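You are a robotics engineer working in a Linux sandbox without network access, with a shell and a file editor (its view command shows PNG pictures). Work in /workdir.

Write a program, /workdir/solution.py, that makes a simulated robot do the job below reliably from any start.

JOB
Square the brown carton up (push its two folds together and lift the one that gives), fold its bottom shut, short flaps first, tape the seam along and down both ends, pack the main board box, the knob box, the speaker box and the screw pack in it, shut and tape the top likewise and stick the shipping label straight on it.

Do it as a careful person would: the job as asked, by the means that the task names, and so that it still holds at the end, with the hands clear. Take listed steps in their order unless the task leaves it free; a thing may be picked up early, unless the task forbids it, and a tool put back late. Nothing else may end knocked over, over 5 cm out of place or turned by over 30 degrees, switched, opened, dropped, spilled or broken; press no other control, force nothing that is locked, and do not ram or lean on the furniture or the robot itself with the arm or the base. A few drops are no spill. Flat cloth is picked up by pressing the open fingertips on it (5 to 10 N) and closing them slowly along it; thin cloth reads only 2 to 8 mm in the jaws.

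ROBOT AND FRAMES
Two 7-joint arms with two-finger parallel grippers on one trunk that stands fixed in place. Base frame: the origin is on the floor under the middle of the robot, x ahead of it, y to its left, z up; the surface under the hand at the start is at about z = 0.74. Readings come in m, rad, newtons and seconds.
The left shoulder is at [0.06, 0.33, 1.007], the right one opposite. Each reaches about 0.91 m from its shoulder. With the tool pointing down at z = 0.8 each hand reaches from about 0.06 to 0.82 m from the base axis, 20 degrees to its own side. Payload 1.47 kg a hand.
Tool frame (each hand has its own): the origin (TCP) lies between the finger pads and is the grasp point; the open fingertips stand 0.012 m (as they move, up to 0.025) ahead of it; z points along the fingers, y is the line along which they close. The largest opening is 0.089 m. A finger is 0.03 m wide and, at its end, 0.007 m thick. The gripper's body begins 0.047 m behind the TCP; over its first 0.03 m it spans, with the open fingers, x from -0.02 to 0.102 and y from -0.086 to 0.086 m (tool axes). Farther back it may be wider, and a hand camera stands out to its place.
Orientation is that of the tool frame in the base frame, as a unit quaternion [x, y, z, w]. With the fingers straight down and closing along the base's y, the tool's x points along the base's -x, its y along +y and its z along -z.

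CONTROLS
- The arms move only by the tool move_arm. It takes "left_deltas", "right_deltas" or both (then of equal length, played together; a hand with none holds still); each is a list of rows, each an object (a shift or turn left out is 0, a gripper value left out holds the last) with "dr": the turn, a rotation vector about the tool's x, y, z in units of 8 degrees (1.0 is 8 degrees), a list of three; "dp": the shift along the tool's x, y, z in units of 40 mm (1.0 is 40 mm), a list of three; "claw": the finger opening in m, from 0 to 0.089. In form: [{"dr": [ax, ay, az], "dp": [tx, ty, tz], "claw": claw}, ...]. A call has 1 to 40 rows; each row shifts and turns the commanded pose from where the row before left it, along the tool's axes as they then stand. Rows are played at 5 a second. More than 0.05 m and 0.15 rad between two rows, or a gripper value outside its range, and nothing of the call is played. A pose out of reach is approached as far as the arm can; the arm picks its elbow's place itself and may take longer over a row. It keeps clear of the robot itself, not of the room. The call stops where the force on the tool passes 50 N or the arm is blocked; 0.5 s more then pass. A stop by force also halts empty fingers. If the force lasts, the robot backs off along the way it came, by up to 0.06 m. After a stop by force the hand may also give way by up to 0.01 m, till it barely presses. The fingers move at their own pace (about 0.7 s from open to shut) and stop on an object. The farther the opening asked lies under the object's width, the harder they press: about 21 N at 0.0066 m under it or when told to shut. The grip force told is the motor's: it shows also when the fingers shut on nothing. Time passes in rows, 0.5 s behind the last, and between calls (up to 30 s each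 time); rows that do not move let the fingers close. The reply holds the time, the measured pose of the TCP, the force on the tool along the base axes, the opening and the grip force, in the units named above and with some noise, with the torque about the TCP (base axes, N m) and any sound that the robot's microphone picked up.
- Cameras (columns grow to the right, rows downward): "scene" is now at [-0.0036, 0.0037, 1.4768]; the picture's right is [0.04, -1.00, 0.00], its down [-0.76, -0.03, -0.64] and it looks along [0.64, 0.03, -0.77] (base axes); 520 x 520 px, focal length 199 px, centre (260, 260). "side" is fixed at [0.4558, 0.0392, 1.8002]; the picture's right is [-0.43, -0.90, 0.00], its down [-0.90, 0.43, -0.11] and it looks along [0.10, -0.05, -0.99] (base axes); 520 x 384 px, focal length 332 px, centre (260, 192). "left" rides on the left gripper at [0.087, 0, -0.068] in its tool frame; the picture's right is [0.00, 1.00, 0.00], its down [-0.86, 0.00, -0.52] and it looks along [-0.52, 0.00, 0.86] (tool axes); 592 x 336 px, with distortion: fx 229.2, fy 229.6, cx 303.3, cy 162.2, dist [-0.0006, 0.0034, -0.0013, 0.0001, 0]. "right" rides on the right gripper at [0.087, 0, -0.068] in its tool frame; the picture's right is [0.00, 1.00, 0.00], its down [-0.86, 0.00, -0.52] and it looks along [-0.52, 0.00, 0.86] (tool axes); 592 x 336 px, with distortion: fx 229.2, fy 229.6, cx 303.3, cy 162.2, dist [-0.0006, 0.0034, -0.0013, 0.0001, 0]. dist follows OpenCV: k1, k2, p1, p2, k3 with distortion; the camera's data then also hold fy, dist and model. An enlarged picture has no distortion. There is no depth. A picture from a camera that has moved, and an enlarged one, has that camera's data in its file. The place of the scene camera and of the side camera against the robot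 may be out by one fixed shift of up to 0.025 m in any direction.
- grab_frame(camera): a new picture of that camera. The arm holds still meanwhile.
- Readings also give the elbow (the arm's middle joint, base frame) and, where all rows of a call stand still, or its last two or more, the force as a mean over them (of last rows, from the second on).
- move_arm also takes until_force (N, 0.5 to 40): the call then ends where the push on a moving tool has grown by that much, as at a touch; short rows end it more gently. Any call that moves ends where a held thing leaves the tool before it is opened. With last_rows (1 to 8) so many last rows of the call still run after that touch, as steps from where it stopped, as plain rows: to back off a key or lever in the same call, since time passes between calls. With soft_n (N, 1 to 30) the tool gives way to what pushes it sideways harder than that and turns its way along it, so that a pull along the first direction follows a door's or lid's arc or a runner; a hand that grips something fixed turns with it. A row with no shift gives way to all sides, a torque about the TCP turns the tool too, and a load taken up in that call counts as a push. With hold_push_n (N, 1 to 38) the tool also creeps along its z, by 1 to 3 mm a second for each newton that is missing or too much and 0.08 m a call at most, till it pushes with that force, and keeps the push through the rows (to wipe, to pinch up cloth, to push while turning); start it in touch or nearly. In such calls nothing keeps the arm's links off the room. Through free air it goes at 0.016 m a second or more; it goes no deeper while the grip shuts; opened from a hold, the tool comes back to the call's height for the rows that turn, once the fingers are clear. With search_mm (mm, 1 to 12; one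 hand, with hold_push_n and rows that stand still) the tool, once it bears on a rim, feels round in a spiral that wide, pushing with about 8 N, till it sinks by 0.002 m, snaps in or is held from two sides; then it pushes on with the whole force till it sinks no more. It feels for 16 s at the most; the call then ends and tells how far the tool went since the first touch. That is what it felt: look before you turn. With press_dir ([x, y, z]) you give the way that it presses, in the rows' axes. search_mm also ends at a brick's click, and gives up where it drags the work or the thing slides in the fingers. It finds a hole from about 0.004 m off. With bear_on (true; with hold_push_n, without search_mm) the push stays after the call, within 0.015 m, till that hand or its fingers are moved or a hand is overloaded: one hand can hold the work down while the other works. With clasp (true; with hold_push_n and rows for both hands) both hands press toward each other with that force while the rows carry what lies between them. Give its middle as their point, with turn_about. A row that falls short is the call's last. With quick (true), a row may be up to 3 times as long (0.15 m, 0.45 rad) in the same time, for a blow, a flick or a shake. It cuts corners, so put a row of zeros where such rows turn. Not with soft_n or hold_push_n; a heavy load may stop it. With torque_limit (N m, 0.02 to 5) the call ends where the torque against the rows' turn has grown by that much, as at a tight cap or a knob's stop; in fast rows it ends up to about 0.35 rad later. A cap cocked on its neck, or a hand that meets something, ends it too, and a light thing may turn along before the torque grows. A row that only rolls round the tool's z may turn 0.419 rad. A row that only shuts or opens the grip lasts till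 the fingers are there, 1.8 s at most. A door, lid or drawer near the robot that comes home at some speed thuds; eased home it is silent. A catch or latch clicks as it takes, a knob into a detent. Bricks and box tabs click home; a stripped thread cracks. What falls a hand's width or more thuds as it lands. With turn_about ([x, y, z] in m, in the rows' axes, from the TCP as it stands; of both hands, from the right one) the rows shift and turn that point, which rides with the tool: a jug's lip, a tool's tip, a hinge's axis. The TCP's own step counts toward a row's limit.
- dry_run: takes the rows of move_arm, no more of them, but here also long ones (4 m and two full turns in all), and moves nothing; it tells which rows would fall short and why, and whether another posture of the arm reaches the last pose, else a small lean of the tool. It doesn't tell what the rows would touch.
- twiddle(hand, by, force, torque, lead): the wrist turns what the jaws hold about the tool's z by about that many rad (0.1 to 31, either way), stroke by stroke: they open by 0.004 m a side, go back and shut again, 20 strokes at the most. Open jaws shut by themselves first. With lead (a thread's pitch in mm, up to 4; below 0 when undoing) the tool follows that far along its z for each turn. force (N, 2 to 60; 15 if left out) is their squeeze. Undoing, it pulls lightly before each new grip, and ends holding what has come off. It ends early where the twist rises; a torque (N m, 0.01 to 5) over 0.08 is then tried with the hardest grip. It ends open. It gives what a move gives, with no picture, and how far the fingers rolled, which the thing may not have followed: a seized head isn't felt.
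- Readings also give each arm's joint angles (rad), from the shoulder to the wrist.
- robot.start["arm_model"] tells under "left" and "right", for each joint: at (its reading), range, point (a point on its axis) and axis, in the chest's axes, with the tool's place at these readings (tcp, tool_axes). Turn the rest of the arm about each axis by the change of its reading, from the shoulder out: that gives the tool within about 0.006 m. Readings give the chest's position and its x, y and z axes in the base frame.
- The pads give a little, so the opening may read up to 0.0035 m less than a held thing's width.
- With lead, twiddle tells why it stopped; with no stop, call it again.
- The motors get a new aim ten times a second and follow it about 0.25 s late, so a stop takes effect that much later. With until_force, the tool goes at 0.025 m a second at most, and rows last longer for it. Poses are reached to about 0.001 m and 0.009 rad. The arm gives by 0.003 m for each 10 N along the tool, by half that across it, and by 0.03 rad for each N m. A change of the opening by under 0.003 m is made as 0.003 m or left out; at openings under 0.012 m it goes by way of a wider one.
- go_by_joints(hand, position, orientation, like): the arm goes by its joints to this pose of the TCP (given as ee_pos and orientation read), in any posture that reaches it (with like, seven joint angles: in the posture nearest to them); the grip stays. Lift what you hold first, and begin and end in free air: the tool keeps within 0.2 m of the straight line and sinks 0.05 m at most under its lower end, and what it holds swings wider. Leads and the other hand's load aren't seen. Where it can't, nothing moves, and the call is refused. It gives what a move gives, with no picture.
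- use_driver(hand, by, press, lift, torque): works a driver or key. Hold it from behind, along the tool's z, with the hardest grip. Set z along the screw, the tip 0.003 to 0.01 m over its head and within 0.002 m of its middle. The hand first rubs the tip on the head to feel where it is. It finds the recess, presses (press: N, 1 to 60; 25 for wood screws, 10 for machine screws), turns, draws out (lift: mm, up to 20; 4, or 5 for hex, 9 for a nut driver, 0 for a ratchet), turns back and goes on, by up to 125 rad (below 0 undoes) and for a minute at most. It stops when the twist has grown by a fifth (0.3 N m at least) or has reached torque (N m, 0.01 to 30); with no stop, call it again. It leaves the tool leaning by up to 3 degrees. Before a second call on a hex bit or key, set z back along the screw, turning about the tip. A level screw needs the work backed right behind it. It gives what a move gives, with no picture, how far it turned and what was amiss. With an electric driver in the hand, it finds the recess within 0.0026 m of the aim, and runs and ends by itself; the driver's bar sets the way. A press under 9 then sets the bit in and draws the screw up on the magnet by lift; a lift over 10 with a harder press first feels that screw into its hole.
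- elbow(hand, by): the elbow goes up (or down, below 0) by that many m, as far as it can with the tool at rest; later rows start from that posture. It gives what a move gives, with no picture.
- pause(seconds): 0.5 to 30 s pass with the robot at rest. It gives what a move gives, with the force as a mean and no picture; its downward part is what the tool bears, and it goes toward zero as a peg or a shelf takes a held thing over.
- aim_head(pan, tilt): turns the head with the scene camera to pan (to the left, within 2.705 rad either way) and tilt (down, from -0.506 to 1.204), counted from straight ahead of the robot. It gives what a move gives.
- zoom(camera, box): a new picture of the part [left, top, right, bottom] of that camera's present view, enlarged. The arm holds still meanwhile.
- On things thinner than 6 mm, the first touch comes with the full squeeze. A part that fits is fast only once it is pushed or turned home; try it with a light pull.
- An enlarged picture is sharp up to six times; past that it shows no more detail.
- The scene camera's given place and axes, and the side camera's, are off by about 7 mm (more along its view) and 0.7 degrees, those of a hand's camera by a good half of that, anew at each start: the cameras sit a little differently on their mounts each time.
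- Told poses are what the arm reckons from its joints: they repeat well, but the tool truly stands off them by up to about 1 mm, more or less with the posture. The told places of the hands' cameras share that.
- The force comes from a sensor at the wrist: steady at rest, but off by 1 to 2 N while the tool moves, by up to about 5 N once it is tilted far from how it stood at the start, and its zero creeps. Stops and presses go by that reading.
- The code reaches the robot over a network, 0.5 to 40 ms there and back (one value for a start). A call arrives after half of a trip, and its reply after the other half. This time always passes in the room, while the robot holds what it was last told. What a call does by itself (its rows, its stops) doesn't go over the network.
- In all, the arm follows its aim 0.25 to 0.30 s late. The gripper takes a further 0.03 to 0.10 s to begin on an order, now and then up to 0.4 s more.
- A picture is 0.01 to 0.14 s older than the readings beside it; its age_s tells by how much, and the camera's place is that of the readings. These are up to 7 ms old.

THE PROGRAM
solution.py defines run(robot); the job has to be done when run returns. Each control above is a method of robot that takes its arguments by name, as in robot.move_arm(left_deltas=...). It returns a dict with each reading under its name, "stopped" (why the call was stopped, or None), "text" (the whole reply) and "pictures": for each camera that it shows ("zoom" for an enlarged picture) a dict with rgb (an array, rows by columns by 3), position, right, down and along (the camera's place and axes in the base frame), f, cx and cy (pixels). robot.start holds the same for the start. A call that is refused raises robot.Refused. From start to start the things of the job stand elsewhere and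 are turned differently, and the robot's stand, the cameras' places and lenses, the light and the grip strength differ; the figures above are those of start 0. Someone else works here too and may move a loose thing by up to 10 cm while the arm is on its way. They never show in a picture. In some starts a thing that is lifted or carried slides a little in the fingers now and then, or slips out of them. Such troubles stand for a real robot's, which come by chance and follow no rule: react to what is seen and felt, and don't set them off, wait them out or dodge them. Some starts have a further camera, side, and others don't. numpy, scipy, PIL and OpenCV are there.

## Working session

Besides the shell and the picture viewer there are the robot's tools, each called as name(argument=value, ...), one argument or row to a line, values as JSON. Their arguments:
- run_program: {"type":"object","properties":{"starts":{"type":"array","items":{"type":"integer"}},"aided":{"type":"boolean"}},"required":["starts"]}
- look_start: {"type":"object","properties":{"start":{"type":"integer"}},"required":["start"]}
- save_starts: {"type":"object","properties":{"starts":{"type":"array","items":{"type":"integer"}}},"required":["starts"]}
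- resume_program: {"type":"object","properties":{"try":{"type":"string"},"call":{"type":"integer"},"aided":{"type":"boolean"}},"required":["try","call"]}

Start 0 reads:
clock: 0.0
left_ee_pos: [0.4218, 0.1913, 1.0442]
left_orientation: [-0.001, 1.0, 0.0, -0.001]
left_contact_force: [0.0, 0.0, 0.0]
left_torque: [0.0, 0.0, 0.0]
left_gripper_width: 0.0888
left_gripper_force: 0.1
left_joint angles: [0.677, -0.321, -0.267, 2.133, -0.087, 1.321, -2.695]
left_elbow: [0.034, 0.3692, 1.3011]
right_ee_pos: [0.4316, -0.1675, 1.0628]
right_orientation: [0.0, 1.0, 0.0, 0.001]
right_contact_force: [0.0, 0.0, 0.0]
right_torque: [0.0, 0.0, 0.0]
right_gripper_width: 0.0888
right_gripper_force: 0.1
right_joint angles: [1.475, -0.431, -0.867, 2.016, -0.33, 1.421, -2.435]
right_elbow: [0.0911, -0.425, 1.2868]
chest position: [0.0, 0.0, 1.007]
chest axes: [[1.0, 0.0004, 0.0], [-0.0004, 1.0, 0.0], [0.0, 0.0, 1.0]]
head pan, tilt: [0.038, 0.871]
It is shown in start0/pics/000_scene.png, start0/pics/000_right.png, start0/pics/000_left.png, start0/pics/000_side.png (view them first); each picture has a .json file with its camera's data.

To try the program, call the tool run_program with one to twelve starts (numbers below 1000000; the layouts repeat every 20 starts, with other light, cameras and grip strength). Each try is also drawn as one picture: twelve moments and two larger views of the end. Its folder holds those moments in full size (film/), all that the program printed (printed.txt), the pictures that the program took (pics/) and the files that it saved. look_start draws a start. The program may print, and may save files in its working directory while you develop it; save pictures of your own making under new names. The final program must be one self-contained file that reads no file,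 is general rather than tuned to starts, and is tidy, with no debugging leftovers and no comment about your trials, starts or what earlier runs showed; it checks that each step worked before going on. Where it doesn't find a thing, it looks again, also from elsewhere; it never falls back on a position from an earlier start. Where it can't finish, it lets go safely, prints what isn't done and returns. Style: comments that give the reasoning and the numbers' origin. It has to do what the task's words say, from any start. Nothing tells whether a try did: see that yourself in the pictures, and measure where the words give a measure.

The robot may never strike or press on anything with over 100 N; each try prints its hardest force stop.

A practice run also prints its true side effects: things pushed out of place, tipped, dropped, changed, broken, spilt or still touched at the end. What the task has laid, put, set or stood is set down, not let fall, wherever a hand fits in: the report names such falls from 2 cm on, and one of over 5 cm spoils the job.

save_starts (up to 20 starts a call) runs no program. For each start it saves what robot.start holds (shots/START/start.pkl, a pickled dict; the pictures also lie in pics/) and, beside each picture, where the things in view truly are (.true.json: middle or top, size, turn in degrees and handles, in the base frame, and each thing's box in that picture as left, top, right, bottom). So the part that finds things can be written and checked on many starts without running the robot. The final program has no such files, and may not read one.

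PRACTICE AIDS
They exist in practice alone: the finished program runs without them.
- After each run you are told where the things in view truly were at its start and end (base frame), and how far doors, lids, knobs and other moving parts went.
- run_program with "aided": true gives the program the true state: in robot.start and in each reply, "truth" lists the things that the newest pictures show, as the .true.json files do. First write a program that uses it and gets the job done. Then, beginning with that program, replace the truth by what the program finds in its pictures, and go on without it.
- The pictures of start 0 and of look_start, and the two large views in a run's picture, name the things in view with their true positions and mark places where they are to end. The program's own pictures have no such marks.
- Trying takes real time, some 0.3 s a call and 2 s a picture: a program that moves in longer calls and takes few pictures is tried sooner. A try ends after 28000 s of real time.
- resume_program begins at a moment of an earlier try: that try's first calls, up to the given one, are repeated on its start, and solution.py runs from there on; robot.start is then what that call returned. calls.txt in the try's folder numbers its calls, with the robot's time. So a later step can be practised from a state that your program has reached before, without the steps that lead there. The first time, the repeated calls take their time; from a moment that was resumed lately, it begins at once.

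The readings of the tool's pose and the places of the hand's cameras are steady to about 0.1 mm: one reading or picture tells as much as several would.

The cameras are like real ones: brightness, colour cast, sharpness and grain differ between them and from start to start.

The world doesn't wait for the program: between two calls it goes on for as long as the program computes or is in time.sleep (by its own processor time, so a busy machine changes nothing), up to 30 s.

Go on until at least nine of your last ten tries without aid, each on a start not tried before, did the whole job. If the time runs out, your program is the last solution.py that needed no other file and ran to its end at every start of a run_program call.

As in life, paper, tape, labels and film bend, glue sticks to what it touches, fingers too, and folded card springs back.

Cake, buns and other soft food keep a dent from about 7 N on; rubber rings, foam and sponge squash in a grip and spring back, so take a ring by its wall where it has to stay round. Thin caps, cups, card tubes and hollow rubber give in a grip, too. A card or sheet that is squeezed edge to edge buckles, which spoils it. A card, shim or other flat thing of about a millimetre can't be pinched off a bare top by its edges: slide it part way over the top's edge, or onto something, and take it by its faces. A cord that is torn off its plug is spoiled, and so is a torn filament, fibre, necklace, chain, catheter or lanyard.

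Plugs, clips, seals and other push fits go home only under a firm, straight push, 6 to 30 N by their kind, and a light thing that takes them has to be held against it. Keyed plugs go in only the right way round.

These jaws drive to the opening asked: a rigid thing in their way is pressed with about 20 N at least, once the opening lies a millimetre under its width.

```bash
cd /workdir; ls -laR . | head -50; cat start0/pics/*.json | head -150; nproc; free -g; python3 --version
```

```text
.:
total 16
drwxr-xr-x  4 agent agent 4096 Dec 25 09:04 .
drwxr-xr-x 22 root  root  4096 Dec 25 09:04 ..
drwxr-xr-x  2 agent agent 4096 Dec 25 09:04 pics
drwxr-xr-x  3 agent agent 4096 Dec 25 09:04 start0

./pics:
total 8
drwxr-xr-x 2 agent agent 4096 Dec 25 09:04 .
drwxr-xr-x 4 agent agent 4096 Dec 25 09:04 ..

./start0:
total 12
drwxr-xr-x 3 agent agent 4096 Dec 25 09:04 .
drwxr-xr-x 4 agent agent 4096 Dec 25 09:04 ..
drwxr-xr-x 2 agent agent 4096 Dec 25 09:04 pics

./start0/pics:
total 1172
drwxr-xr-x 2 agent agent   4096 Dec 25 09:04 .
drwxr-xr-x 3 agent agent   4096 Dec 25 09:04 ..
-rw-r--r-- 1 agent agent    273 Jan  1  1970 000_left.json
-rw-r--r-- 1 agent agent 287077 Jan  1  1970 000_left.png
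-rw-r--r-- 1 agent agent    273 Jan  1  1970 000_right.json
-rw-r--r-- 1 agent agent 257844 Jan  1  1970 000_right.png
-rw-r--r-- 1 agent agent    198 Jan  1  1970 000_scene.json
-rw-r--r-- 1 agent agent 318541 Jan  1  1970 000_scene.png
-rw-r--r-- 1 agent agent    199 Jan  1  1970 000_side.json
-rw-r--r-- 1 agent agent 305871 Jan  1  1970 000_side.png
{"position": [0.3349, 0.192, 1.1117], "right": [-0.0023, 1.0, 0.0014], "down": [0.8564, 0.0013, 0.5163], "along": [0.5163, 0.0024, -0.8564], "f": 229.2, "cx": 303.3, "cy": 162.2, "fy": 229.6, "dist": [-0.0006, 0.0034, -0.0013, 0.0001, 0], "model": "radial", "age_s": 0.104}{"position": [0.3452, -0.1672, 1.1304], "right": [-0.0, 1.0, 0.0008], "down": [0.8549, -0.0005, 0.5188], "along": [0.5188, 0.0007, -0.8549], "f": 229.2, "cx": 303.3, "cy": 162.2, "fy": 229.6, "dist": [-0.0006, 0.0034, -0.0013, 0.0001, 0], "model": "radial", "age_s": 0.134}{"position": [-0.0036, 0.0037, 1.4768], "right": [0.0389, -0.9992, 0.0], "down": [-0.7648, -0.0298, -0.6435], "along": [0.643, 0.0251, -0.7654], "f": 198.7, "cx": 260.0, "cy": 260.0, "age_s": 0.111}{"position": [0.4558, 0.0392, 1.8002], "right": [-0.4291, -0.9033, 0.0], "down": [-0.8982, 0.4267, -0.1054], "along": [0.0952, -0.0452, -0.9944], "f": 332.1, "cx": 260.0, "cy": 192.0, "age_s": 0.131}2
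               total        used        free      shared  buff/cache   available
Mem:               3           0           3           0           0           3
Swap:              0           0           0
Python 3.13.15
```

View /workdir/start0/pics/000_scene.png

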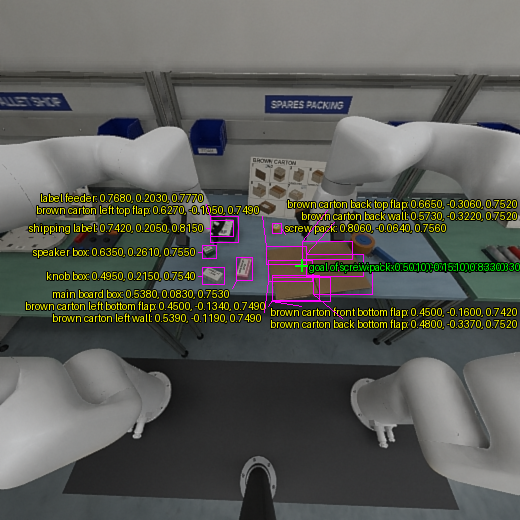

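View /workdir/start0/pics/000_side.png

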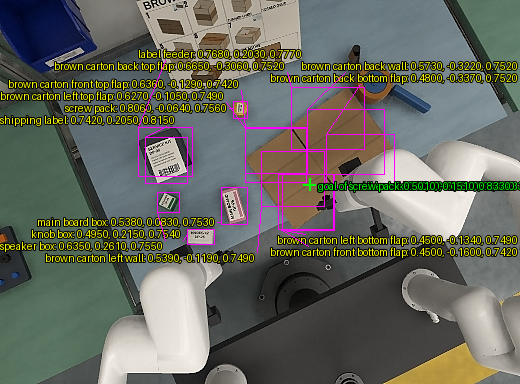

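View /workdir/start0/pics/000_left.png

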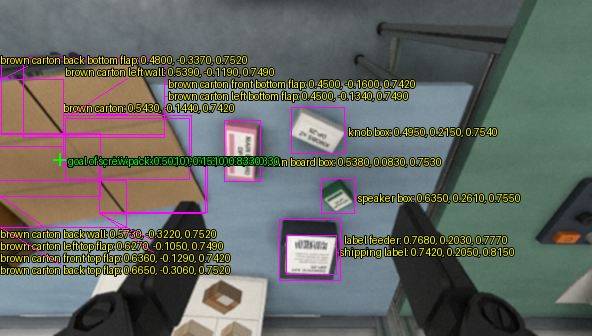

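View /workdir/start0/pics/000_right.png

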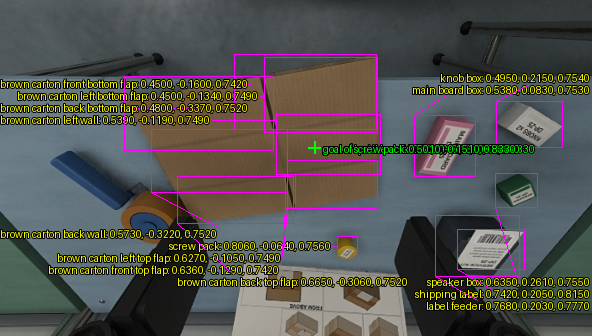

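save_starts(
  starts=[0,1,2,3,4,5,6,7,8,9,10,11,12,13,14,15,16,17,18,19],
)

```text
shots/0: start.pkl, pics/000_scene.true.json, pics/000_right.true.json, pics/000_left.true.json, pics/000_side.true.json
shots/1: start.pkl, pics/000_scene.true.json, pics/000_right.true.json, pics/000_left.true.json, pics/000_side.true.json
shots/2: start.pkl, pics/000_scene.true.json, pics/000_right.true.json, pics/000_left.true.json, pics/000_side.true.json
shots/3: start.pkl, pics/000_scene.true.json, pics/000_right.true.json, pics/000_left.true.json, pics/000_side.true.json
shots/4: start.pkl, pics/000_scene.true.json, pics/000_right.true.json, pics/000_left.true.json, pics/000_side.true.json
shots/5: start.pkl, pics/000_scene.true.json, pics/000_right.true.json, pics/000_left.true.json, pics/000_side.true.json
shots/6: start.pkl, pics/000_scene.true.json, pics/000_right.true.json, pics/000_left.true.json, pics/000_side.true.json
shots/7: start.pkl, pics/000_scene.true.json, pics/000_right.true.json, pics/000_left.true.json, pics/000_side.true.json
shots/8: start.pkl, pics/000_scene.true.json, pics/000_right.true.json, pics/000_left.true.json, pics/000_side.true.json
shots/9: start.pkl, pics/000_scene.true.json, pics/000_right.true.json, pics/000_left.true.json, pics/000_side.true.json
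shots/10: start.pkl, pics/000_scene.true.json, pics/000_right.true.json, pics/000_left.true.json, pics/000_side.true.json
shots/11: start.pkl, pics/000_scene.true.json, pics/000_right.true.json, pics/000_left.true.json, pics/000_side.true.json
shots/12: start.pkl, pics/000_scene.true.json, pics/000_right.true.json, pics/000_left.true.json, pics/000_side.true.json
shots/13: start.pkl, pics/000_scene.true.json, pics/000_right.true.json, pics/000_left.true.json, pics/000_side.true.json
shots/14: start.pkl, pics/000_scene.true.json, pics/000_right.true.json, pics/000_left.true.json, pics/000_side.true.json
shots/15: start.pkl, pics/000_scene.true.json, pics/000_right.true.json, pics/000_left.true.json, pics/000_side.true.json
shots/16: start.pkl, pics/000_scene.true.json, pics/000_right.true.json, pics/000_left.true.json, pics/000_side.true.json
shots/17: start.pkl, pics/000_scene.true.json, pics/000_right.true.json, pics/000_left.true.json, pics/000_side.true.json
shots/18: start.pkl, pics/000_scene.true.json, pics/000_right.true.json, pics/000_left.true.json, pics/000_side.true.json
shots/19: start.pkl, pics/000_scene.true.json, pics/000_right.true.json, pics/000_left.true.json, pics/000_side.true.json
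```

```bash
cd /workdir; ls shots/0/pics; python3 -c "
import pickle, json
s=pickle.load(open('shots/0/start.pkl','rb'))
for k,v in s.items():
    if k=='pictures':
        for c,p in v.items(): print(c,{a:(b if a!='rgb' else b.shape) for a,b in p.items()})
    else: print(k,':',v)
"; cat shots/0/pics/000_side.true.json; echo; cat shots/0/pics/000_scene.true.json
```

```text
000_left.json
000_left.png
000_left.true.json
000_right.json
000_right.png
000_right.true.json
000_scene.json
000_scene.png
000_scene.true.json
000_side.json
000_side.png
000_side.true.json
stopped : None
text : clock: 0.0
left_ee_pos: [0.4218, 0.1913, 1.0442]
left_orientation: [-0.001, 1.0, 0.0, -0.001]
left_contact_force: [0.0, 0.0, 0.0]
left_torque: [0.0, 0.0, 0.0]
left_gripper_width: 0.0888
left_gripper_force: 0.1
left_joint angles: [0.677, -0.321, -0.267, 2.133, -0.087, 1.321, -2.695]
left_elbow: [0.034, 0.3692, 1.3011]
right_ee_pos: [0.4316, -0.1675, 1.0628]
right_orientation: [0.0, 1.0, 0.0, 0.001]
right_contact_force: [0.0, 0.0, 0.0]
right_torque: [0.0, 0.0, 0.0]
right_gripper_width: 0.0888
right_gripper_force: 0.1
right_joint angles: [1.475, -0.431, -0.867, 2.016, -0.33, 1.421, -2.435]
right_elbow: [0.0911, -0.425, 1.2868]
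chest position: [0.0, 0.0, 1.007]
chest axes: [[1.0, 0.0004, 0.0], [-0.0004, 1.0, 0.0], [0.0, 0.0, 1.0]]
head pan, tilt: [0.038, 0.871]
clock : 0.0
left_ee_pos : [0.4218, 0.1913, 1.0442]
left_orientation : [-0.001, 1.0, 0.0, -0.001]
left_contact_force : [0.0, 0.0, 0.0]
left_torque : [0.0, 0.0, 0.0]
left_gripper_width : 0.0888
left_gripper_force : 0.1
left_joint angles : [0.677, -0.321, -0.267, 2.133, -0.087, 1.321, -2.695]
left_elbow : [0.034, 0.3692, 1.3011]
right_ee_pos : [0.4316, -0.1675, 1.0628]
right_orientation : [0.0, 1.0, 0.0, 0.001]
right_contact_force : [0.0, 0.0, 0.0]
right_torque : [0.0, 0.0, 0.0]
right_gripper_width : 0.0888
right_gripper_force : 0.1
right_joint angles : [1.475, -0.431, -0.867, 2.016, -0.33, 1.421, -2.435]
right_elbow : [0.0911, -0.425, 1.2868]
chest position : [0.0, 0.0, 1.007]
chest axes : [[1.0, 0.0004, 0.0], [-0.0004, 1.0, 0.0], [0.0, 0.0, 1.0]]
head pan, tilt : [0.038, 0.871]
scene {'position': array([-0.0036,  0.0037,  1.4768]), 'right': array([ 0.0389, -0.9992,  0.    ]), 'down': array([-0.7648, -0.0298, -0.6435]), 'along': array([ 0.643 ,  0.0251, -0.7654]), 'f': 198.7, 'cx': 260.0, 'cy': 260.0, 'age_s': 0.111, 'rgb': (520, 520, 3)}
right {'position': array([ 0.3452, -0.1672,  1.1304]), 'right': array([-0.e+00,  1.e+00,  8.e-04]), 'down': array([ 8.549e-01, -5.000e-04,  5.188e-01]), 'along': array([ 5.188e-01,  7.000e-04, -8.549e-01]), 'f': 229.2, 'cx': 303.3, 'cy': 162.2, 'fy': 229.6, 'dist': array([-0.0006,  0.0034, -0.0013,  0.0001,  0.    ]), 'model': 'radial', 'age_s': 0.134, 'rgb': (336, 592, 3)}
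left {'position': array([0.3349, 0.192 , 1.1117]), 'right': array([-0.0023,  1.    ,  0.0014]), 'down': array([0.8564, 0.0013, 0.5163]), 'along': array([ 0.5163,  0.0024, -0.8564]), 'f': 229.2, 'cx': 303.3, 'cy': 162.2, 'fy': 229.6, 'dist': array([-0.0006,  0.0034, -0.0013,  0.0001,  0.    ]), 'model': 'radial', 'age_s': 0.104, 'rgb': (336, 592, 3)}
side {'position': array([0.4558, 0.0392, 1.8002]), 'right': array([-0.4291, -0.9033,  0.    ]), 'down': array([-0.8982,  0.4267, -0.1054]), 'along': array([ 0.0952, -0.0452, -0.9944]), 'f': 332.1, 'cx': 260.0, 'cy': 192.0, 'age_s': 0.131, 'rgb': (384, 520, 3)}
arm_model : {'left': {'at': [0.67719, -0.32184, -0.26704, 2.13314, -0.08639, 1.32174, -2.69496], 'range': [[-3.05433, 3.05433], [-2.02458, 2.05949], [-3.05433, 3.05433], [-0.05236, 3.15905], [-3.05433, 3.05433], [-1.65806, 3.10669], [-3.05433, 3.05433]], 'point': [[0.06, 0.33, 0.0], [0.06, 0.33, 0.0], [-0.0122, 0.3881, 0.278], [0.0339, 0.3688, 0.294], [0.3536, 0.2238, 0.284], [0.3536, 0.2238, 0.284], [0.4221, 0.1912, 0.1869]], 'axis': [[0.0, 0.0, -1.0], [0.6266, 0.7793, 0.0], [0.2465, -0.1982, -0.9487], [0.4094, 0.9085, -0.0835], [-0.8746, 0.4168, 0.2477], [0.4303, 0.9027, 0.0002], [0.001, -0.0007, 1.0]], 'slides': [False, False, False, False, False, False, False], 'tcp': [0.4219, 0.1913, 0.0371], 'tool_axes': [[-1.0, -0.0019, 0.001], [-0.0019, 1.0, 0.0007], [-0.001, 0.0007, -1.0]]}, 'right': {'at': [1.4755, -0.43127, -0.86725, 2.0162, -0.32934, 1.42157, -2.43491], 'range': [[-3.05433, 3.05433], [-2.02458, 2.05949], [-3.05433, 3.05433], [-0.05236, 3.15905], [-3.05433, 3.05433], [-1.65806, 3.10669], [-3.05433, 3.05433]], 'point': [[0.06, -0.33, 0.0], [0.06, -0.33, 0.0], [0.0483, -0.4519, 0.2662], [0.0911, -0.425, 0.2804], [0.3733, -0.2172, 0.3025], [0.3733, -0.2172, 0.3025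], [0.4313, -0.1679, 0.2056]], 'axis': [[0.0, 0.0, 1.0], [-0.9955, 0.0951, 0.0], [-0.0398, -0.4162, 0.9084], [-0.5781, 0.7511, 0.3188], [0.7526, 0.6417, -0.1473], [-0.649, 0.7608, -0.0011], [0.0018, 0.0001, -1.0]], 'slides': [False, False, False, False, False, False, False], 'tcp': [0.4316, -0.1679, 0.0558], 'tool_axes': [[-1.0, 0.0005, -0.0018], [0.0005, 1.0, 0.0001], [0.0018, 0.0001, -1.0]]}}
{"time_s": 0.0, "things": [{"name": "brown carton", "centre": [0.543, -0.144, 0.742], "size": [0.23, 0.096, 0.004], "yaw": -80.0, "tilt": 0, "foot_top_z": [0.74, 0.743]}, {"name": "main board box", "centre": [0.538, 0.083, 0.753], "size": [0.052, 0.105, 0.026], "yaw": -99.0, "tilt": 0, "foot_top_z": [0.74, 0.766], "box": [221, 187, 247, 224]}, {"name": "brown carton inside", "top": [0.501, -0.151, 0.833], "size": [0.218, 0.168], "yaw": -80.0}, {"name": "knob box", "centre": [0.495, 0.215, 0.754], "size": [0.042, 0.078, 0.028], "yaw": 154.0, "tilt": 0, "foot_top_z": [0.74, 0.768], "box": [187, 229, 214, 244]}, {"name": "speaker box", "centre": [0.635, 0.261, 0.755], "size": [0.046, 0.046, 0.03], "yaw": -141.0, "tilt": 0, "foot_top_z": [0.74, 0.77], "box": [157, 192, 179, 212]}, {"name": "screw pack", "centre": [0.806, -0.064, 0.756], "size": [0.046, 0.046, 0.033], "yaw": -28.0, "tilt": 0, "foot_top_z": [0.74, 0.773], "box": [233, 101, 247, 118]}, {"name": "shipping label", "centre": [0.742, 0.205, 0.815], "size": [0.092, 0.114, 0.0], "yaw": -94.0, "tilt": 0, "foot_top_z": [0.814, 0.816], "box": [145, 137, 187, 183]}, {"name": "brown carton left bottom flap", "centre": [0.45, -0.134, 0.749], "handles": [[0.418, -0.169, 0.75]], "moves": "turns", "axis": [0.17, -0.99, 0.03], "pivot": [0.495, -0.127, 0.749], "now": 0.0, "shut_open": [90.0, 0.0], "box": [278, 174, 333, 229]}, {"name": "brown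 carton front bottom flap", "centre": [0.45, -0.16, 0.742], "handles": [[0.407, -0.129, 0.742]], "moves": "turns", "axis": [-0.17, 0.99, 0.0], "pivot": [0.495, -0.152, 0.742], "now": 0.0, "shut_open": [90.0, 0.0], "box": [282, 174, 334, 230]}, {"name": "brown carton left wall", "centre": [0.539, -0.119, 0.749], "moves": "turns", "axis": [-0.99, -0.17, 0.0], "pivot": [0.554, -0.208, 0.75], "now": 2.0, "shut_open": [90.0, 0.0], "box": [261, 151, 324, 206]}, {"name": "brown carton back bottom flap", "centre": [0.48, -0.337, 0.752], "handles": [[0.45, -0.38, 0.752]], "moves": "turns", "axis": [0.17, -0.99, 0.0], "pivot": [0.525, -0.33, 0.752], "now": 0.0, "shut_open": [90.0, 0.0], "box": [326, 134, 394, 187]}, {"name": "brown carton back wall", "centre": [0.573, -0.322, 0.752], "moves": "turns", "axis": [-0.99, -0.17, 0.0], "pivot": [0.592, -0.435, 0.75], "now": 178.0, "shut_open": [90.0, 0.0], "box": [307, 109, 384, 174]}, {"name": "brown carton left top flap", "centre": [0.627, -0.105, 0.749], "handles": [[0.664, -0.098, 0.749]], "moves": "turns", "axis": [-0.17, 0.99, -0.03], "pivot": [0.582, -0.112, 0.749], "now": 0.0, "shut_open": [90.0, 0.0], "box": [245, 128, 306, 182]}, {"name": "brown carton front top flap", "centre": [0.636, -0.129, 0.742], "handles": [[0.672, -0.122, 0.742]], "moves": "turns", "axis": [0.17, -0.99, 0.0], "pivot": [0.59, -0.136, 0.742], "now": 0.0, "shut_open": [90.0, 0.0], "box": [245, 127, 307, 173]}, {"name": "brown carton back top flap", "centre": [0.665, -0.306, 0.752], "handles": [[0.702, -0.3, 0.752]], "moves": "turns", "axis": [-0.17, 0.99, 0.0], "pivot": [0.62, -0.314, 0.752], "now": 0.0, "shut_open": [90.0, 0.0], "box": [291, 87, 364, 149]}, {"name": "label feeder", "centre": [0.768, 0.203, 0.777], "size": [0.12, 0.118, 0.075], "yaw": -94.0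, "tilt": 0, "foot_top_z": [0.74, 0.815], "box": [138, 127, 192, 176]}]}
{"time_s": 0.0, "things": [{"name": "brown carton", "centre": [0.543, -0.144, 0.742], "size": [0.23, 0.096, 0.004], "yaw": -80.0, "tilt": 0, "foot_top_z": [0.74, 0.743]}, {"name": "main board box", "centre": [0.538, 0.083, 0.753], "size": [0.052, 0.105, 0.026], "yaw": -99.0, "tilt": 0, "foot_top_z": [0.74, 0.766], "box": [236, 257, 252, 280]}, {"name": "brown carton inside", "top": [0.501, -0.151, 0.833], "size": [0.218, 0.168], "yaw": -80.0}, {"name": "knob box", "centre": [0.495, 0.215, 0.754], "size": [0.042, 0.078, 0.028], "yaw": 154.0, "tilt": 0, "foot_top_z": [0.74, 0.768], "box": [202, 267, 224, 284]}, {"name": "speaker box", "centre": [0.635, 0.261, 0.755], "size": [0.046, 0.046, 0.03], "yaw": -141.0, "tilt": 0, "foot_top_z": [0.74, 0.77], "box": [202, 245, 216, 258]}, {"name": "screw pack", "centre": [0.806, -0.064, 0.756], "size": [0.046, 0.046, 0.033], "yaw": -28.0, "tilt": 0, "foot_top_z": [0.74, 0.773], "box": [272, 223, 281, 233]}, {"name": "shipping label", "centre": [0.742, 0.205, 0.815], "size": [0.092, 0.114, 0.0], "yaw": -94.0, "tilt": 0, "foot_top_z": [0.814, 0.816], "box": [210, 220, 233, 236]}, {"name": "brown carton left bottom flap", "centre": [0.45, -0.134, 0.749], "handles": [[0.418, -0.169, 0.75]], "moves": "turns", "axis": [0.17, -0.99, 0.03], "pivot": [0.495, -0.127, 0.749], "now": 0.0, "shut_open": [90.0, 0.0], "box": [272, 275, 319, 300]}, {"name": "brown carton front bottom flap", "centre": [0.45, -0.16, 0.742], "handles": [[0.407, -0.129, 0.742]], "moves": "turns", "axis": [-0.17, 0.99, 0.0], "pivot": [0.495, -0.152, 0.742], "now": 0.0, "shut_open": [90.0, 0.0], "box": [272, 277, 330, 301]}, {"name": "brown carton left wall", "centre": [0.539, -0.119, 0.749], "moves":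 "turns", "axis": [-0.99, -0.17, 0.0], "pivot": [0.554, -0.208, 0.75], "now": 2.0, "shut_open": [90.0, 0.0], "box": [268, 260, 312, 281]}, {"name": "brown carton back bottom flap", "centre": [0.48, -0.337, 0.752], "handles": [[0.45, -0.38, 0.752]], "moves": "turns", "axis": [0.17, -0.99, 0.0], "pivot": [0.525, -0.33, 0.752], "now": 0.0, "shut_open": [90.0, 0.0], "box": [313, 270, 372, 294]}, {"name": "brown carton back wall", "centre": [0.573, -0.322, 0.752], "moves": "turns", "axis": [-0.99, -0.17, 0.0], "pivot": [0.592, -0.435, 0.75], "now": 178.0, "shut_open": [90.0, 0.0], "box": [306, 254, 363, 276]}, {"name": "brown carton left top flap", "centre": [0.627, -0.105, 0.749], "handles": [[0.664, -0.098, 0.749]], "moves": "turns", "axis": [-0.17, 0.99, -0.03], "pivot": [0.582, -0.112, 0.749], "now": 0.0, "shut_open": [90.0, 0.0], "box": [266, 246, 306, 264]}, {"name": "brown carton front top flap", "centre": [0.636, -0.129, 0.742], "handles": [[0.672, -0.122, 0.742]], "moves": "turns", "axis": [0.17, -0.99, 0.0], "pivot": [0.59, -0.136, 0.742], "now": 0.0, "shut_open": [90.0, 0.0]}, {"name": "brown carton back top flap", "centre": [0.665, -0.306, 0.752], "handles": [[0.702, -0.3, 0.752]], "moves": "turns", "axis": [-0.17, 0.99, 0.0], "pivot": [0.62, -0.314, 0.752], "now": 0.0, "shut_open": [90.0, 0.0], "box": [302, 241, 352, 259]}, {"name": "label feeder", "centre": [0.768, 0.203, 0.777], "size": [0.12, 0.118, 0.075], "yaw": -94.0, "tilt": 0, "foot_top_z": [0.74, 0.815], "box": [210, 216, 238, 242]}]}
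```

```bash
cd /workdir; python3 -c "
import pickle, json, glob
for i in range(20):
    s=pickle.load(open(f'shots/{i}/start.pkl','rb'))
    T={}
    for f in glob.glob(f'shots/{i}/pics/*.true.json'):
        for t in json.load(open(f))['things']: T[t['name']]=t
    print('==',i,list(s['pictures']), s['left_ee_pos'], s['right_ee_pos'], s['chest position'])
    for n,t in T.items():
        if 'flap' in n and 'bottom' not in n: continue
        print('  ',n,t.get('centre',t.get('top')),t.get('size'),t.get('yaw'), t.get('now',''), t.get('foot_top_z',''))
" > layouts.txt; head -90 layouts.txt; grep "==" layouts.txt; grep "brown carton \[" layouts.txt;  grep "brown carton inside" layouts.txt
python3 -c "
from PIL import Image
for c in ['scene','side','left','right']:
    im=Image.open(f'shots/0/pics/000_{c}.png'); im.resize((im.width*2,im.height*2),Image.LANCZOS).save(f'/tmp/{c}.png')
"
```

```text
== 0 ['scene', 'right', 'left', 'side'] [0.4218, 0.1913, 1.0442] [0.4316, -0.1675, 1.0628] [0.0, 0.0, 1.007]
   brown carton [0.543, -0.144, 0.742] [0.23, 0.096, 0.004] -80.0  [0.74, 0.743]
   main board box [0.538, 0.083, 0.753] [0.052, 0.105, 0.026] -99.0  [0.74, 0.766]
   brown carton inside [0.501, -0.151, 0.833] [0.218, 0.168] -80.0  
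   knob box [0.495, 0.215, 0.754] [0.042, 0.078, 0.028] 154.0  [0.74, 0.768]
   speaker box [0.635, 0.261, 0.755] [0.046, 0.046, 0.03] -141.0  [0.74, 0.77]
   screw pack [0.806, -0.064, 0.756] [0.046, 0.046, 0.033] -28.0  [0.74, 0.773]
   shipping label [0.742, 0.205, 0.815] [0.092, 0.114, 0.0] -94.0  [0.814, 0.816]
   brown carton left bottom flap [0.45, -0.134, 0.749] None None 0.0 
   brown carton front bottom flap [0.45, -0.16, 0.742] None None 0.0 
   brown carton left wall [0.539, -0.119, 0.749] None None 2.0 
   brown carton back bottom flap [0.48, -0.337, 0.752] None None 0.0 
   brown carton back wall [0.573, -0.322, 0.752] None None 178.0 
   label feeder [0.768, 0.203, 0.777] [0.12, 0.118, 0.075] -94.0  [0.74, 0.815]
== 1 ['scene', 'right', 'left', 'side'] [0.4358, 0.1569, 1.0075] [0.4278, -0.178, 1.0429] [0.0001, -0.0, 1.007]
   brown carton [0.566, -0.121, 0.742] [0.23, 0.096, 0.004] -90.0  [0.74, 0.743]
   main board box [0.506, 0.11, 0.753] [0.052, 0.105, 0.026] 9.0  [0.74, 0.766]
   brown carton inside [0.524, -0.121, 0.833] [0.218, 0.168] -90.0  
   knob box [0.499, 0.247, 0.754] [0.042, 0.078, 0.028] 131.0  [0.74, 0.768]
   speaker box [0.591, 0.06, 0.755] [0.046, 0.046, 0.03] -120.0  [0.74, 0.77]
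   screw pack [0.595, 0.273, 0.756] [0.046, 0.046, 0.033] -153.0  [0.74, 0.773]
   shipping label [0.725, 0.14, 0.815] [0.092, 0.114, 0.0] -62.0  [0.814, 0.816]
   brown carton left bottom flap [0.476, -0.096, 0.749] None None 0.0 
   brown carton front bottom flap [0.472, -0.121, 0.742] None None 0.0 
   brown carton back bottom flap [0.473, -0.301, 0.752] None None 0.0 
   brown carton left wall [0.566, -0.096, 0.749] None None 2.0 
   brown carton back wall [0.567, -0.301, 0.752] None None 178.0 
   label feeder [0.748, 0.152, 0.777] [0.12, 0.118, 0.075] -62.0  [0.74, 0.815]
== 2 ['scene', 'right', 'left', 'side'] [0.4208, 0.1926, 1.031] [0.4083, -0.2173, 1.0449] [0.0, -0.0001, 1.007]
   brown carton [0.475, -0.155, 0.742] [0.23, 0.096, 0.004] -81.0  [0.74, 0.743]
   main board box [0.473, 0.063, 0.753] [0.052, 0.105, 0.026] 20.0  [0.74, 0.766]
   brown carton inside [0.433, -0.161, 0.833] [0.218, 0.168] -81.0  
   knob box [0.55, 0.209, 0.754] [0.042, 0.078, 0.028] -59.0  [0.74, 0.768]
   speaker box [0.704, 0.267, 0.755] [0.046, 0.046, 0.03] -123.0  [0.74, 0.77]
   screw pack [0.609, 0.072, 0.756] [0.046, 0.046, 0.033] 85.0  [0.74, 0.773]
   shipping label [0.685, 0.14, 0.815] [0.092, 0.114, 0.0] -90.0  [0.814, 0.816]
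   brown carton left bottom flap [0.382, -0.143, 0.749] None None 0.0 
   brown carton front bottom flap [0.382, -0.169, 0.742] None None 0.0 
   brown carton left wall [0.471, -0.13, 0.749] None None 2.0 
   brown carton back bottom flap [0.409, -0.346, 0.752] None None 0.0 
   brown carton back wall [0.502, -0.332, 0.752] None None 178.0 
   label feeder [0.711, 0.14, 0.777] [0.12, 0.118, 0.075] -90.0  [0.74, 0.815]
== 3 ['scene', 'right', 'left', 'side'] [0.5481, 0.3222, 0.9892] [0.4377, -0.1506, 1.0267] [-0.0001, -0.0, 1.0069]
   brown carton [0.512, -0.069, 0.742] [0.23, 0.096, 0.004] -86.0  [0.74, 0.743]
   main board box [0.407, 0.149, 0.753] [0.052, 0.105, 0.026] -165.0  [0.74, 0.766]
   brown carton inside [0.47, -0.072, 0.833] [0.218, 0.168] -86.0  
   knob box [0.34, 0.277, 0.754] [0.042, 0.078, 0.028] 74.0  [0.74, 0.768]
   speaker box [0.468, 0.273, 0.755] [0.046, 0.046, 0.03] 73.0  [0.74, 0.77]
   screw pack [0.397, 0.357, 0.756] [0.046, 0.046, 0.033] 126.0  [0.74, 0.773]
   shipping label [0.615, 0.185, 0.815] [0.092, 0.114, 0.0] -113.0  [0.814, 0.816]
   label feeder [0.639, 0.174, 0.777] [0.12, 0.118, 0.075] -113.0  [0.74, 0.815]
   brown carton back bottom flap [0.432, -0.256, 0.752] None None 0.0 
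   brown carton front bottom flap [0.418, -0.076, 0.742] None None 0.0 
   brown carton left bottom flap [0.42, -0.051, 0.749] None None 0.0 
   brown carton back wall [0.526, -0.248, 0.752] None None 178.0 
   brown carton left wall [0.51, -0.044, 0.749] None None 2.0 
== 4 ['scene', 'right', 'left', 'side'] [0.4169, 0.2012, 1.0484] [0.4246, -0.1843, 1.0138] [-0.0, 0.0001, 1.007]
   brown carton [0.615, -0.1, 0.742] [0.23, 0.096, 0.004] -90.0  [0.74, 0.743]
   main board box [0.482, 0.114, 0.753] [0.052, 0.105, 0.026] 134.0  [0.74, 0.766]
   brown carton inside [0.573, -0.1, 0.833] [0.218, 0.168] -90.0  
   knob box [0.518, 0.235, 0.754] [0.042, 0.078, 0.028] -75.0  [0.74, 0.768]
   speaker box [0.612, 0.129, 0.755] [0.046, 0.046, 0.03] 58.0  [0.74, 0.77]
   screw pack [0.632, 0.28, 0.756] [0.046, 0.046, 0.033] 66.0  [0.74, 0.773]
   shipping label [0.735, 0.14, 0.815] [0.092, 0.114, 0.0] -90.0  [0.814, 0.816]
   brown carton back bottom flap [0.521, -0.28, 0.752] None None 0.0 
   brown carton front bottom flap [0.521, -0.1, 0.742] None None 0.0 
   brown carton left bottom flap [0.525, -0.075, 0.749] None None 0.0 
   brown carton back wall [0.615, -0.28, 0.752] None None 178.0 
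   brown carton left wall [0.615, -0.075, 0.749] None None 2.0 
   label feeder [0.761, 0.14, 0.777] [0.12, 0.118, 0.075] -90.0  [0.74, 0.815]
== 5 ['scene', 'right', 'left', 'side'] [0.4166, 0.2021, 1.085] [0.436, -0.155, 1.0681] [0.0001, 0.0001, 1.0072]
   brown carton [0.514, -0.086, 0.742] [0.23, 0.096, 0.004] -88.0  [0.74, 0.743]
   main board box [0.456, 0.124, 0.753] [0.052, 0.105, 0.026] -83.0  [0.74, 0.766]
   brown carton inside [0.472, -0.087, 0.833] [0.218, 0.168] -88.0  
   knob box [0.385, 0.24, 0.754] [0.042, 0.078, 0.028] -177.0  [0.74, 0.768]
   speaker box [0.591, 0.246, 0.755] [0.046, 0.046, 0.03] -108.0  [0.74, 0.77]
   screw pack [0.449, 0.292, 0.756] [0.046, 0.046, 0.033] 6.0  [0.74, 0.773]
   shipping label [0.615, 0.126, 0.815] [0.092, 0.114, 0.0] -86.0  [0.814, 0.816]
   brown carton left bottom flap [0.423, -0.064, 0.749] None None 0.0 
   brown carton front bottom flap [0.42, -0.089, 0.742] None None 0.0 
   brown carton back bottom flap [0.425, -0.269, 0.752] None None 0.0 
   brown carton left wall [0.513, -0.061, 0.749] None None 2.0 
   brown carton back wall [0.519, -0.266, 0.752] None None 178.0 
   label feeder [0.641, 0.128, 0.777] [0.12, 0.118, 0.075] -86.0  [0.74, 0.815]
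== 6 ['scene', 'right', 'left', 'side'] [0.3864, 0.5618, 1.0831] [0.3921, -0.2463, 1.0902] [-0.0, -0.0, 1.007]
   brown carton [0.565, -0.2, 0.742] [0.23, 0.096, 0.004] -90.0  [0.74, 0.743]
   main board box [0.556, 0.012, 0.753] [0.052, 0.105, 0.026] -115.0  [0.74, 0.766]
   brown carton inside [0.523, -0.2, 0.833] [0.218, 0.168] -90.0  
   knob box [0.413, -0.016, 0.754] [0.042, 0.078, 0.028] 176.0  [0.74, 0.768]
   speaker box [0.653, 0.169, 0.755] [0.046, 0.046, 0.03] 11.0  [0.74, 0.77]
== 0 ['scene', 'right', 'left', 'side'] [0.4218, 0.1913, 1.0442] [0.4316, -0.1675, 1.0628] [0.0, 0.0, 1.007]
== 1 ['scene', 'right', 'left', 'side'] [0.4358, 0.1569, 1.0075] [0.4278, -0.178, 1.0429] [0.0001, -0.0, 1.007]
== 2 ['scene', 'right', 'left', 'side'] [0.4208, 0.1926, 1.031] [0.4083, -0.2173, 1.0449] [0.0, -0.0001, 1.007]
== 3 ['scene', 'right', 'left', 'side'] [0.5481, 0.3222, 0.9892] [0.4377, -0.1506, 1.0267] [-0.0001, -0.0, 1.0069]
== 4 ['scene', 'right', 'left', 'side'] [0.4169, 0.2012, 1.0484] [0.4246, -0.1843, 1.0138] [-0.0, 0.0001, 1.007]
== 5 ['scene', 'right', 'left', 'side'] [0.4166, 0.2021, 1.085] [0.436, -0.155, 1.0681] [0.0001, 0.0001, 1.0072]
== 6 ['scene', 'right', 'left', 'side'] [0.3864, 0.5618, 1.0831] [0.3921, -0.2463, 1.0902] [-0.0, -0.0, 1.007]
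== 7 ['scene', 'right', 'left', 'side'] [0.4456, 0.1244, 1.0512] [0.5009, -0.2931, 0.9917] [0.0001, -0.0001, 1.0069]
== 8 ['scene', 'right', 'left', 'side'] [0.4167, 0.2016, 1.0462] [0.3811, -0.0913, 1.0583] [-0.0001, 0.0001, 1.0071]
== 9 ['scene', 'right', 'left', 'side'] [0.4365, 0.1536, 1.0372] [0.4087, -0.2159, 1.0658] [0.0, 0.0, 1.0069]
== 10 ['scene', 'right', 'left', 'side'] [0.4243, 0.1852, 1.0707] [0.4376, -0.149, 1.0177] [-0.0001, 0.0001, 1.0071]
== 11 ['scene', 'right', 'left', 'side'] [0.4575, 0.0734, 1.0462] [0.4262, -0.2978, 1.0451] [0.0001, -0.0002, 1.007]
== 12 ['scene', 'right', 'left', 'side'] [0.5919, 0.2238, 0.9853] [0.4032, -0.2272, 1.0736] [-0.0002, 0.0001, 1.007]
== 13 ['scene', 'right', 'left', 'side'] [0.4856, 0.2638, 1.0242] [0.3805, -0.0915, 1.0867] [0.0001, -0.0, 1.0069]
== 14 ['scene', 'right', 'left', 'side'] [0.381, 0.0912, 1.0725] [0.4021, -0.2289, 1.0915] [-0.0, 0.0001, 1.0069]
== 15 ['scene', 'right', 'left', 'side'] [0.4752, 0.2998, 1.0273] [0.4388, -0.1489, 1.056] [0.0001, -0.0001, 1.007]
== 16 ['scene', 'right', 'left', 'side'] [0.4412, 0.1406, 1.0122] [0.485, -0.2513, 0.9842] [0.0001, 0.0001, 1.007]
== 17 ['scene', 'right', 'left', 'side'] [0.4749, 0.6367, 1.0023] [0.41, -0.2683, 1.0841] [0.0001, -0.0003, 1.0069]
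== 18 ['scene', 'right', 'left', 'side'] [0.3751, 0.1127, 1.0699] [0.4642, -0.3109, 0.9909] [-0.0002, -0.0001, 1.0068]
== 19 ['scene', 'right', 'left', 'side'] [0.3961, 0.2392, 1.047] [0.3905, -0.031, 1.0661] [0.0, -0.0001, 1.0071]
   brown carton [0.543, -0.144, 0.742] [0.23, 0.096, 0.004] -80.0  [0.74, 0.743]
   brown carton [0.566, -0.121, 0.742] [0.23, 0.096, 0.004] -90.0  [0.74, 0.743]
   brown carton [0.475, -0.155, 0.742] [0.23, 0.096, 0.004] -81.0  [0.74, 0.743]
   brown carton [0.512, -0.069, 0.742] [0.23, 0.096, 0.004] -86.0  [0.74, 0.743]
   brown carton [0.615, -0.1, 0.742] [0.23, 0.096, 0.004] -90.0  [0.74, 0.743]
   brown carton [0.514, -0.086, 0.742] [0.23, 0.096, 0.004] -88.0  [0.74, 0.743]
   brown carton [0.565, -0.2, 0.742] [0.23, 0.096, 0.004] -90.0  [0.74, 0.743]
   brown carton [0.624, -0.137, 0.742] [0.23, 0.096, 0.004] -86.0  [0.74, 0.743]
   brown carton [0.526, -0.094, 0.742] [0.23, 0.096, 0.004] -97.0  [0.74, 0.743]
   brown carton [0.461, -0.155, 0.742] [0.23, 0.096, 0.004] -74.0  [0.74, 0.743]
   brown carton [0.445, -0.116, 0.742] [0.23, 0.096, 0.004] -88.0  [0.74, 0.743]
   brown carton [0.467, -0.184, 0.742] [0.23, 0.096, 0.004] -81.0  [0.74, 0.743]
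   brown carton [0.456, -0.193, 0.742] [0.23, 0.096, 0.004] -77.0  [0.74, 0.743]
   brown carton [0.36, -0.083, 0.742] [0.23, 0.096, 0.004] -93.0  [0.74, 0.743]
   brown carton [0.537, -0.222, 0.742] [0.23, 0.096, 0.004] -84.0  [0.74, 0.743]
   brown carton [0.336, -0.066, 0.742] [0.23, 0.096, 0.004] -90.0  [0.74, 0.743]
   brown carton [0.569, -0.183, 0.742] [0.23, 0.096, 0.004] -80.0  [0.74, 0.743]
   brown carton [0.565, -0.2, 0.742] [0.23, 0.096, 0.004] -90.0  [0.74, 0.743]
   brown carton [0.503, 0.001, 0.742] [0.23, 0.096, 0.004] -67.0  [0.74, 0.743]
   brown carton inside [0.501, -0.151, 0.833] [0.218, 0.168] -80.0  
   brown carton inside [0.524, -0.121, 0.833] [0.218, 0.168] -90.0  
   brown carton inside [0.433, -0.161, 0.833] [0.218, 0.168] -81.0  
   brown carton inside [0.47, -0.072, 0.833] [0.218, 0.168] -86.0  
   brown carton inside [0.573, -0.1, 0.833] [0.218, 0.168] -90.0  
   brown carton inside [0.472, -0.087, 0.833] [0.218, 0.168] -88.0  
   brown carton inside [0.523, -0.2, 0.833] [0.218, 0.168] -90.0  
   brown carton inside [0.582, -0.14, 0.833] [0.218, 0.168] -86.0  
   brown carton inside [0.484, -0.089, 0.833] [0.218, 0.168] -97.0  
   brown carton inside [0.42, -0.167, 0.833] [0.218, 0.168] -74.0  
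   brown carton inside [0.403, -0.117, 0.833] [0.218, 0.168] -88.0  
   brown carton inside [0.426, -0.19, 0.833] [0.218, 0.168] -81.0  
   brown carton inside [0.415, -0.202, 0.833] [0.218, 0.168] -77.0  
   brown carton inside [0.318, -0.081, 0.833] [0.218, 0.168] -93.0  
   brown carton inside [0.495, -0.226, 0.833] [0.218, 0.168] -84.0  
   brown carton inside [0.294, -0.067, 0.833] [0.218, 0.168] -90.0  
   brown carton inside [0.527, -0.19, 0.833] [0.218, 0.168] -80.0  
   brown carton inside [0.523, -0.2, 0.833] [0.218, 0.168] -90.0  
   brown carton inside [0.523, -0.2, 0.833] [0.218, 0.168] -90.0  
   brown carton inside [0.464, -0.015, 0.833] [0.218, 0.168] -67.0  
```

View /tmp/side.png

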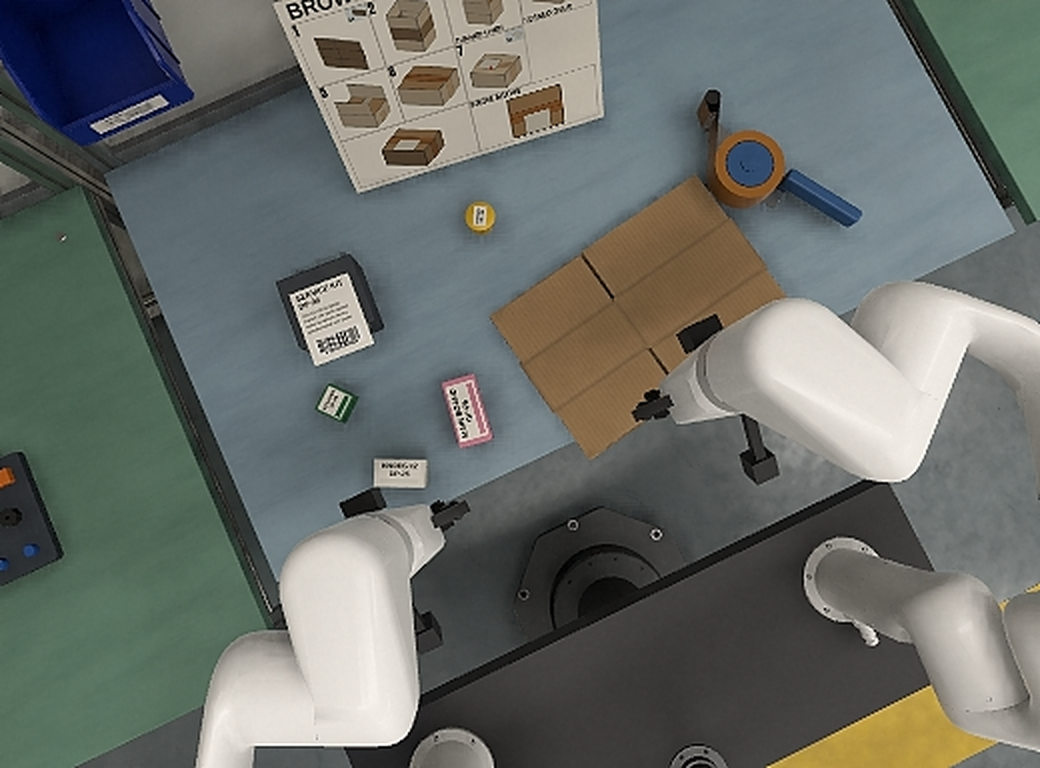

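View /tmp/right.png

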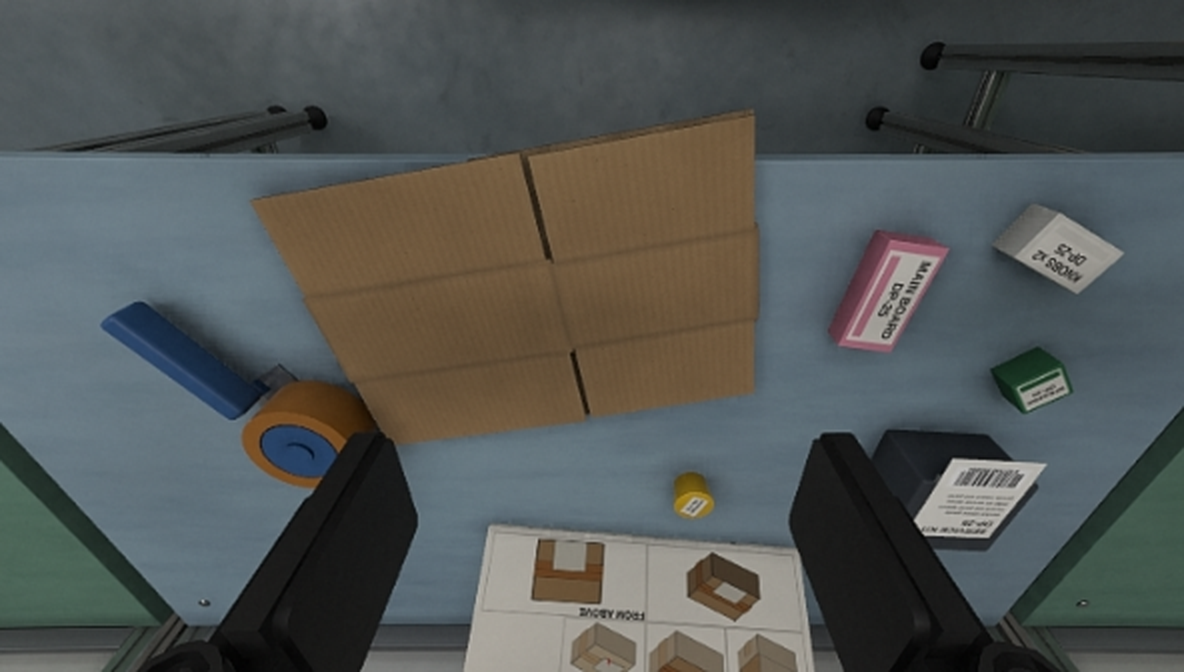

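```bash
cd /workdir; python3 -c "
from PIL import Image, ImageDraw
for k in range(2):
    M=Image.new('RGB',(520*4,384*3))
    for j in range(10):
        i=k*10+j
        im=Image.open(f'shots/{i}/pics/000_side.png').convert('RGB')
        ImageDraw.Draw(im).text((5,5),str(i),fill=(255,255,0))
        M.paste(im,((j%4)*520,(j//4)*384))
    M.save(f'/tmp/m{k}.png')
"
```

```text
(no output)
```

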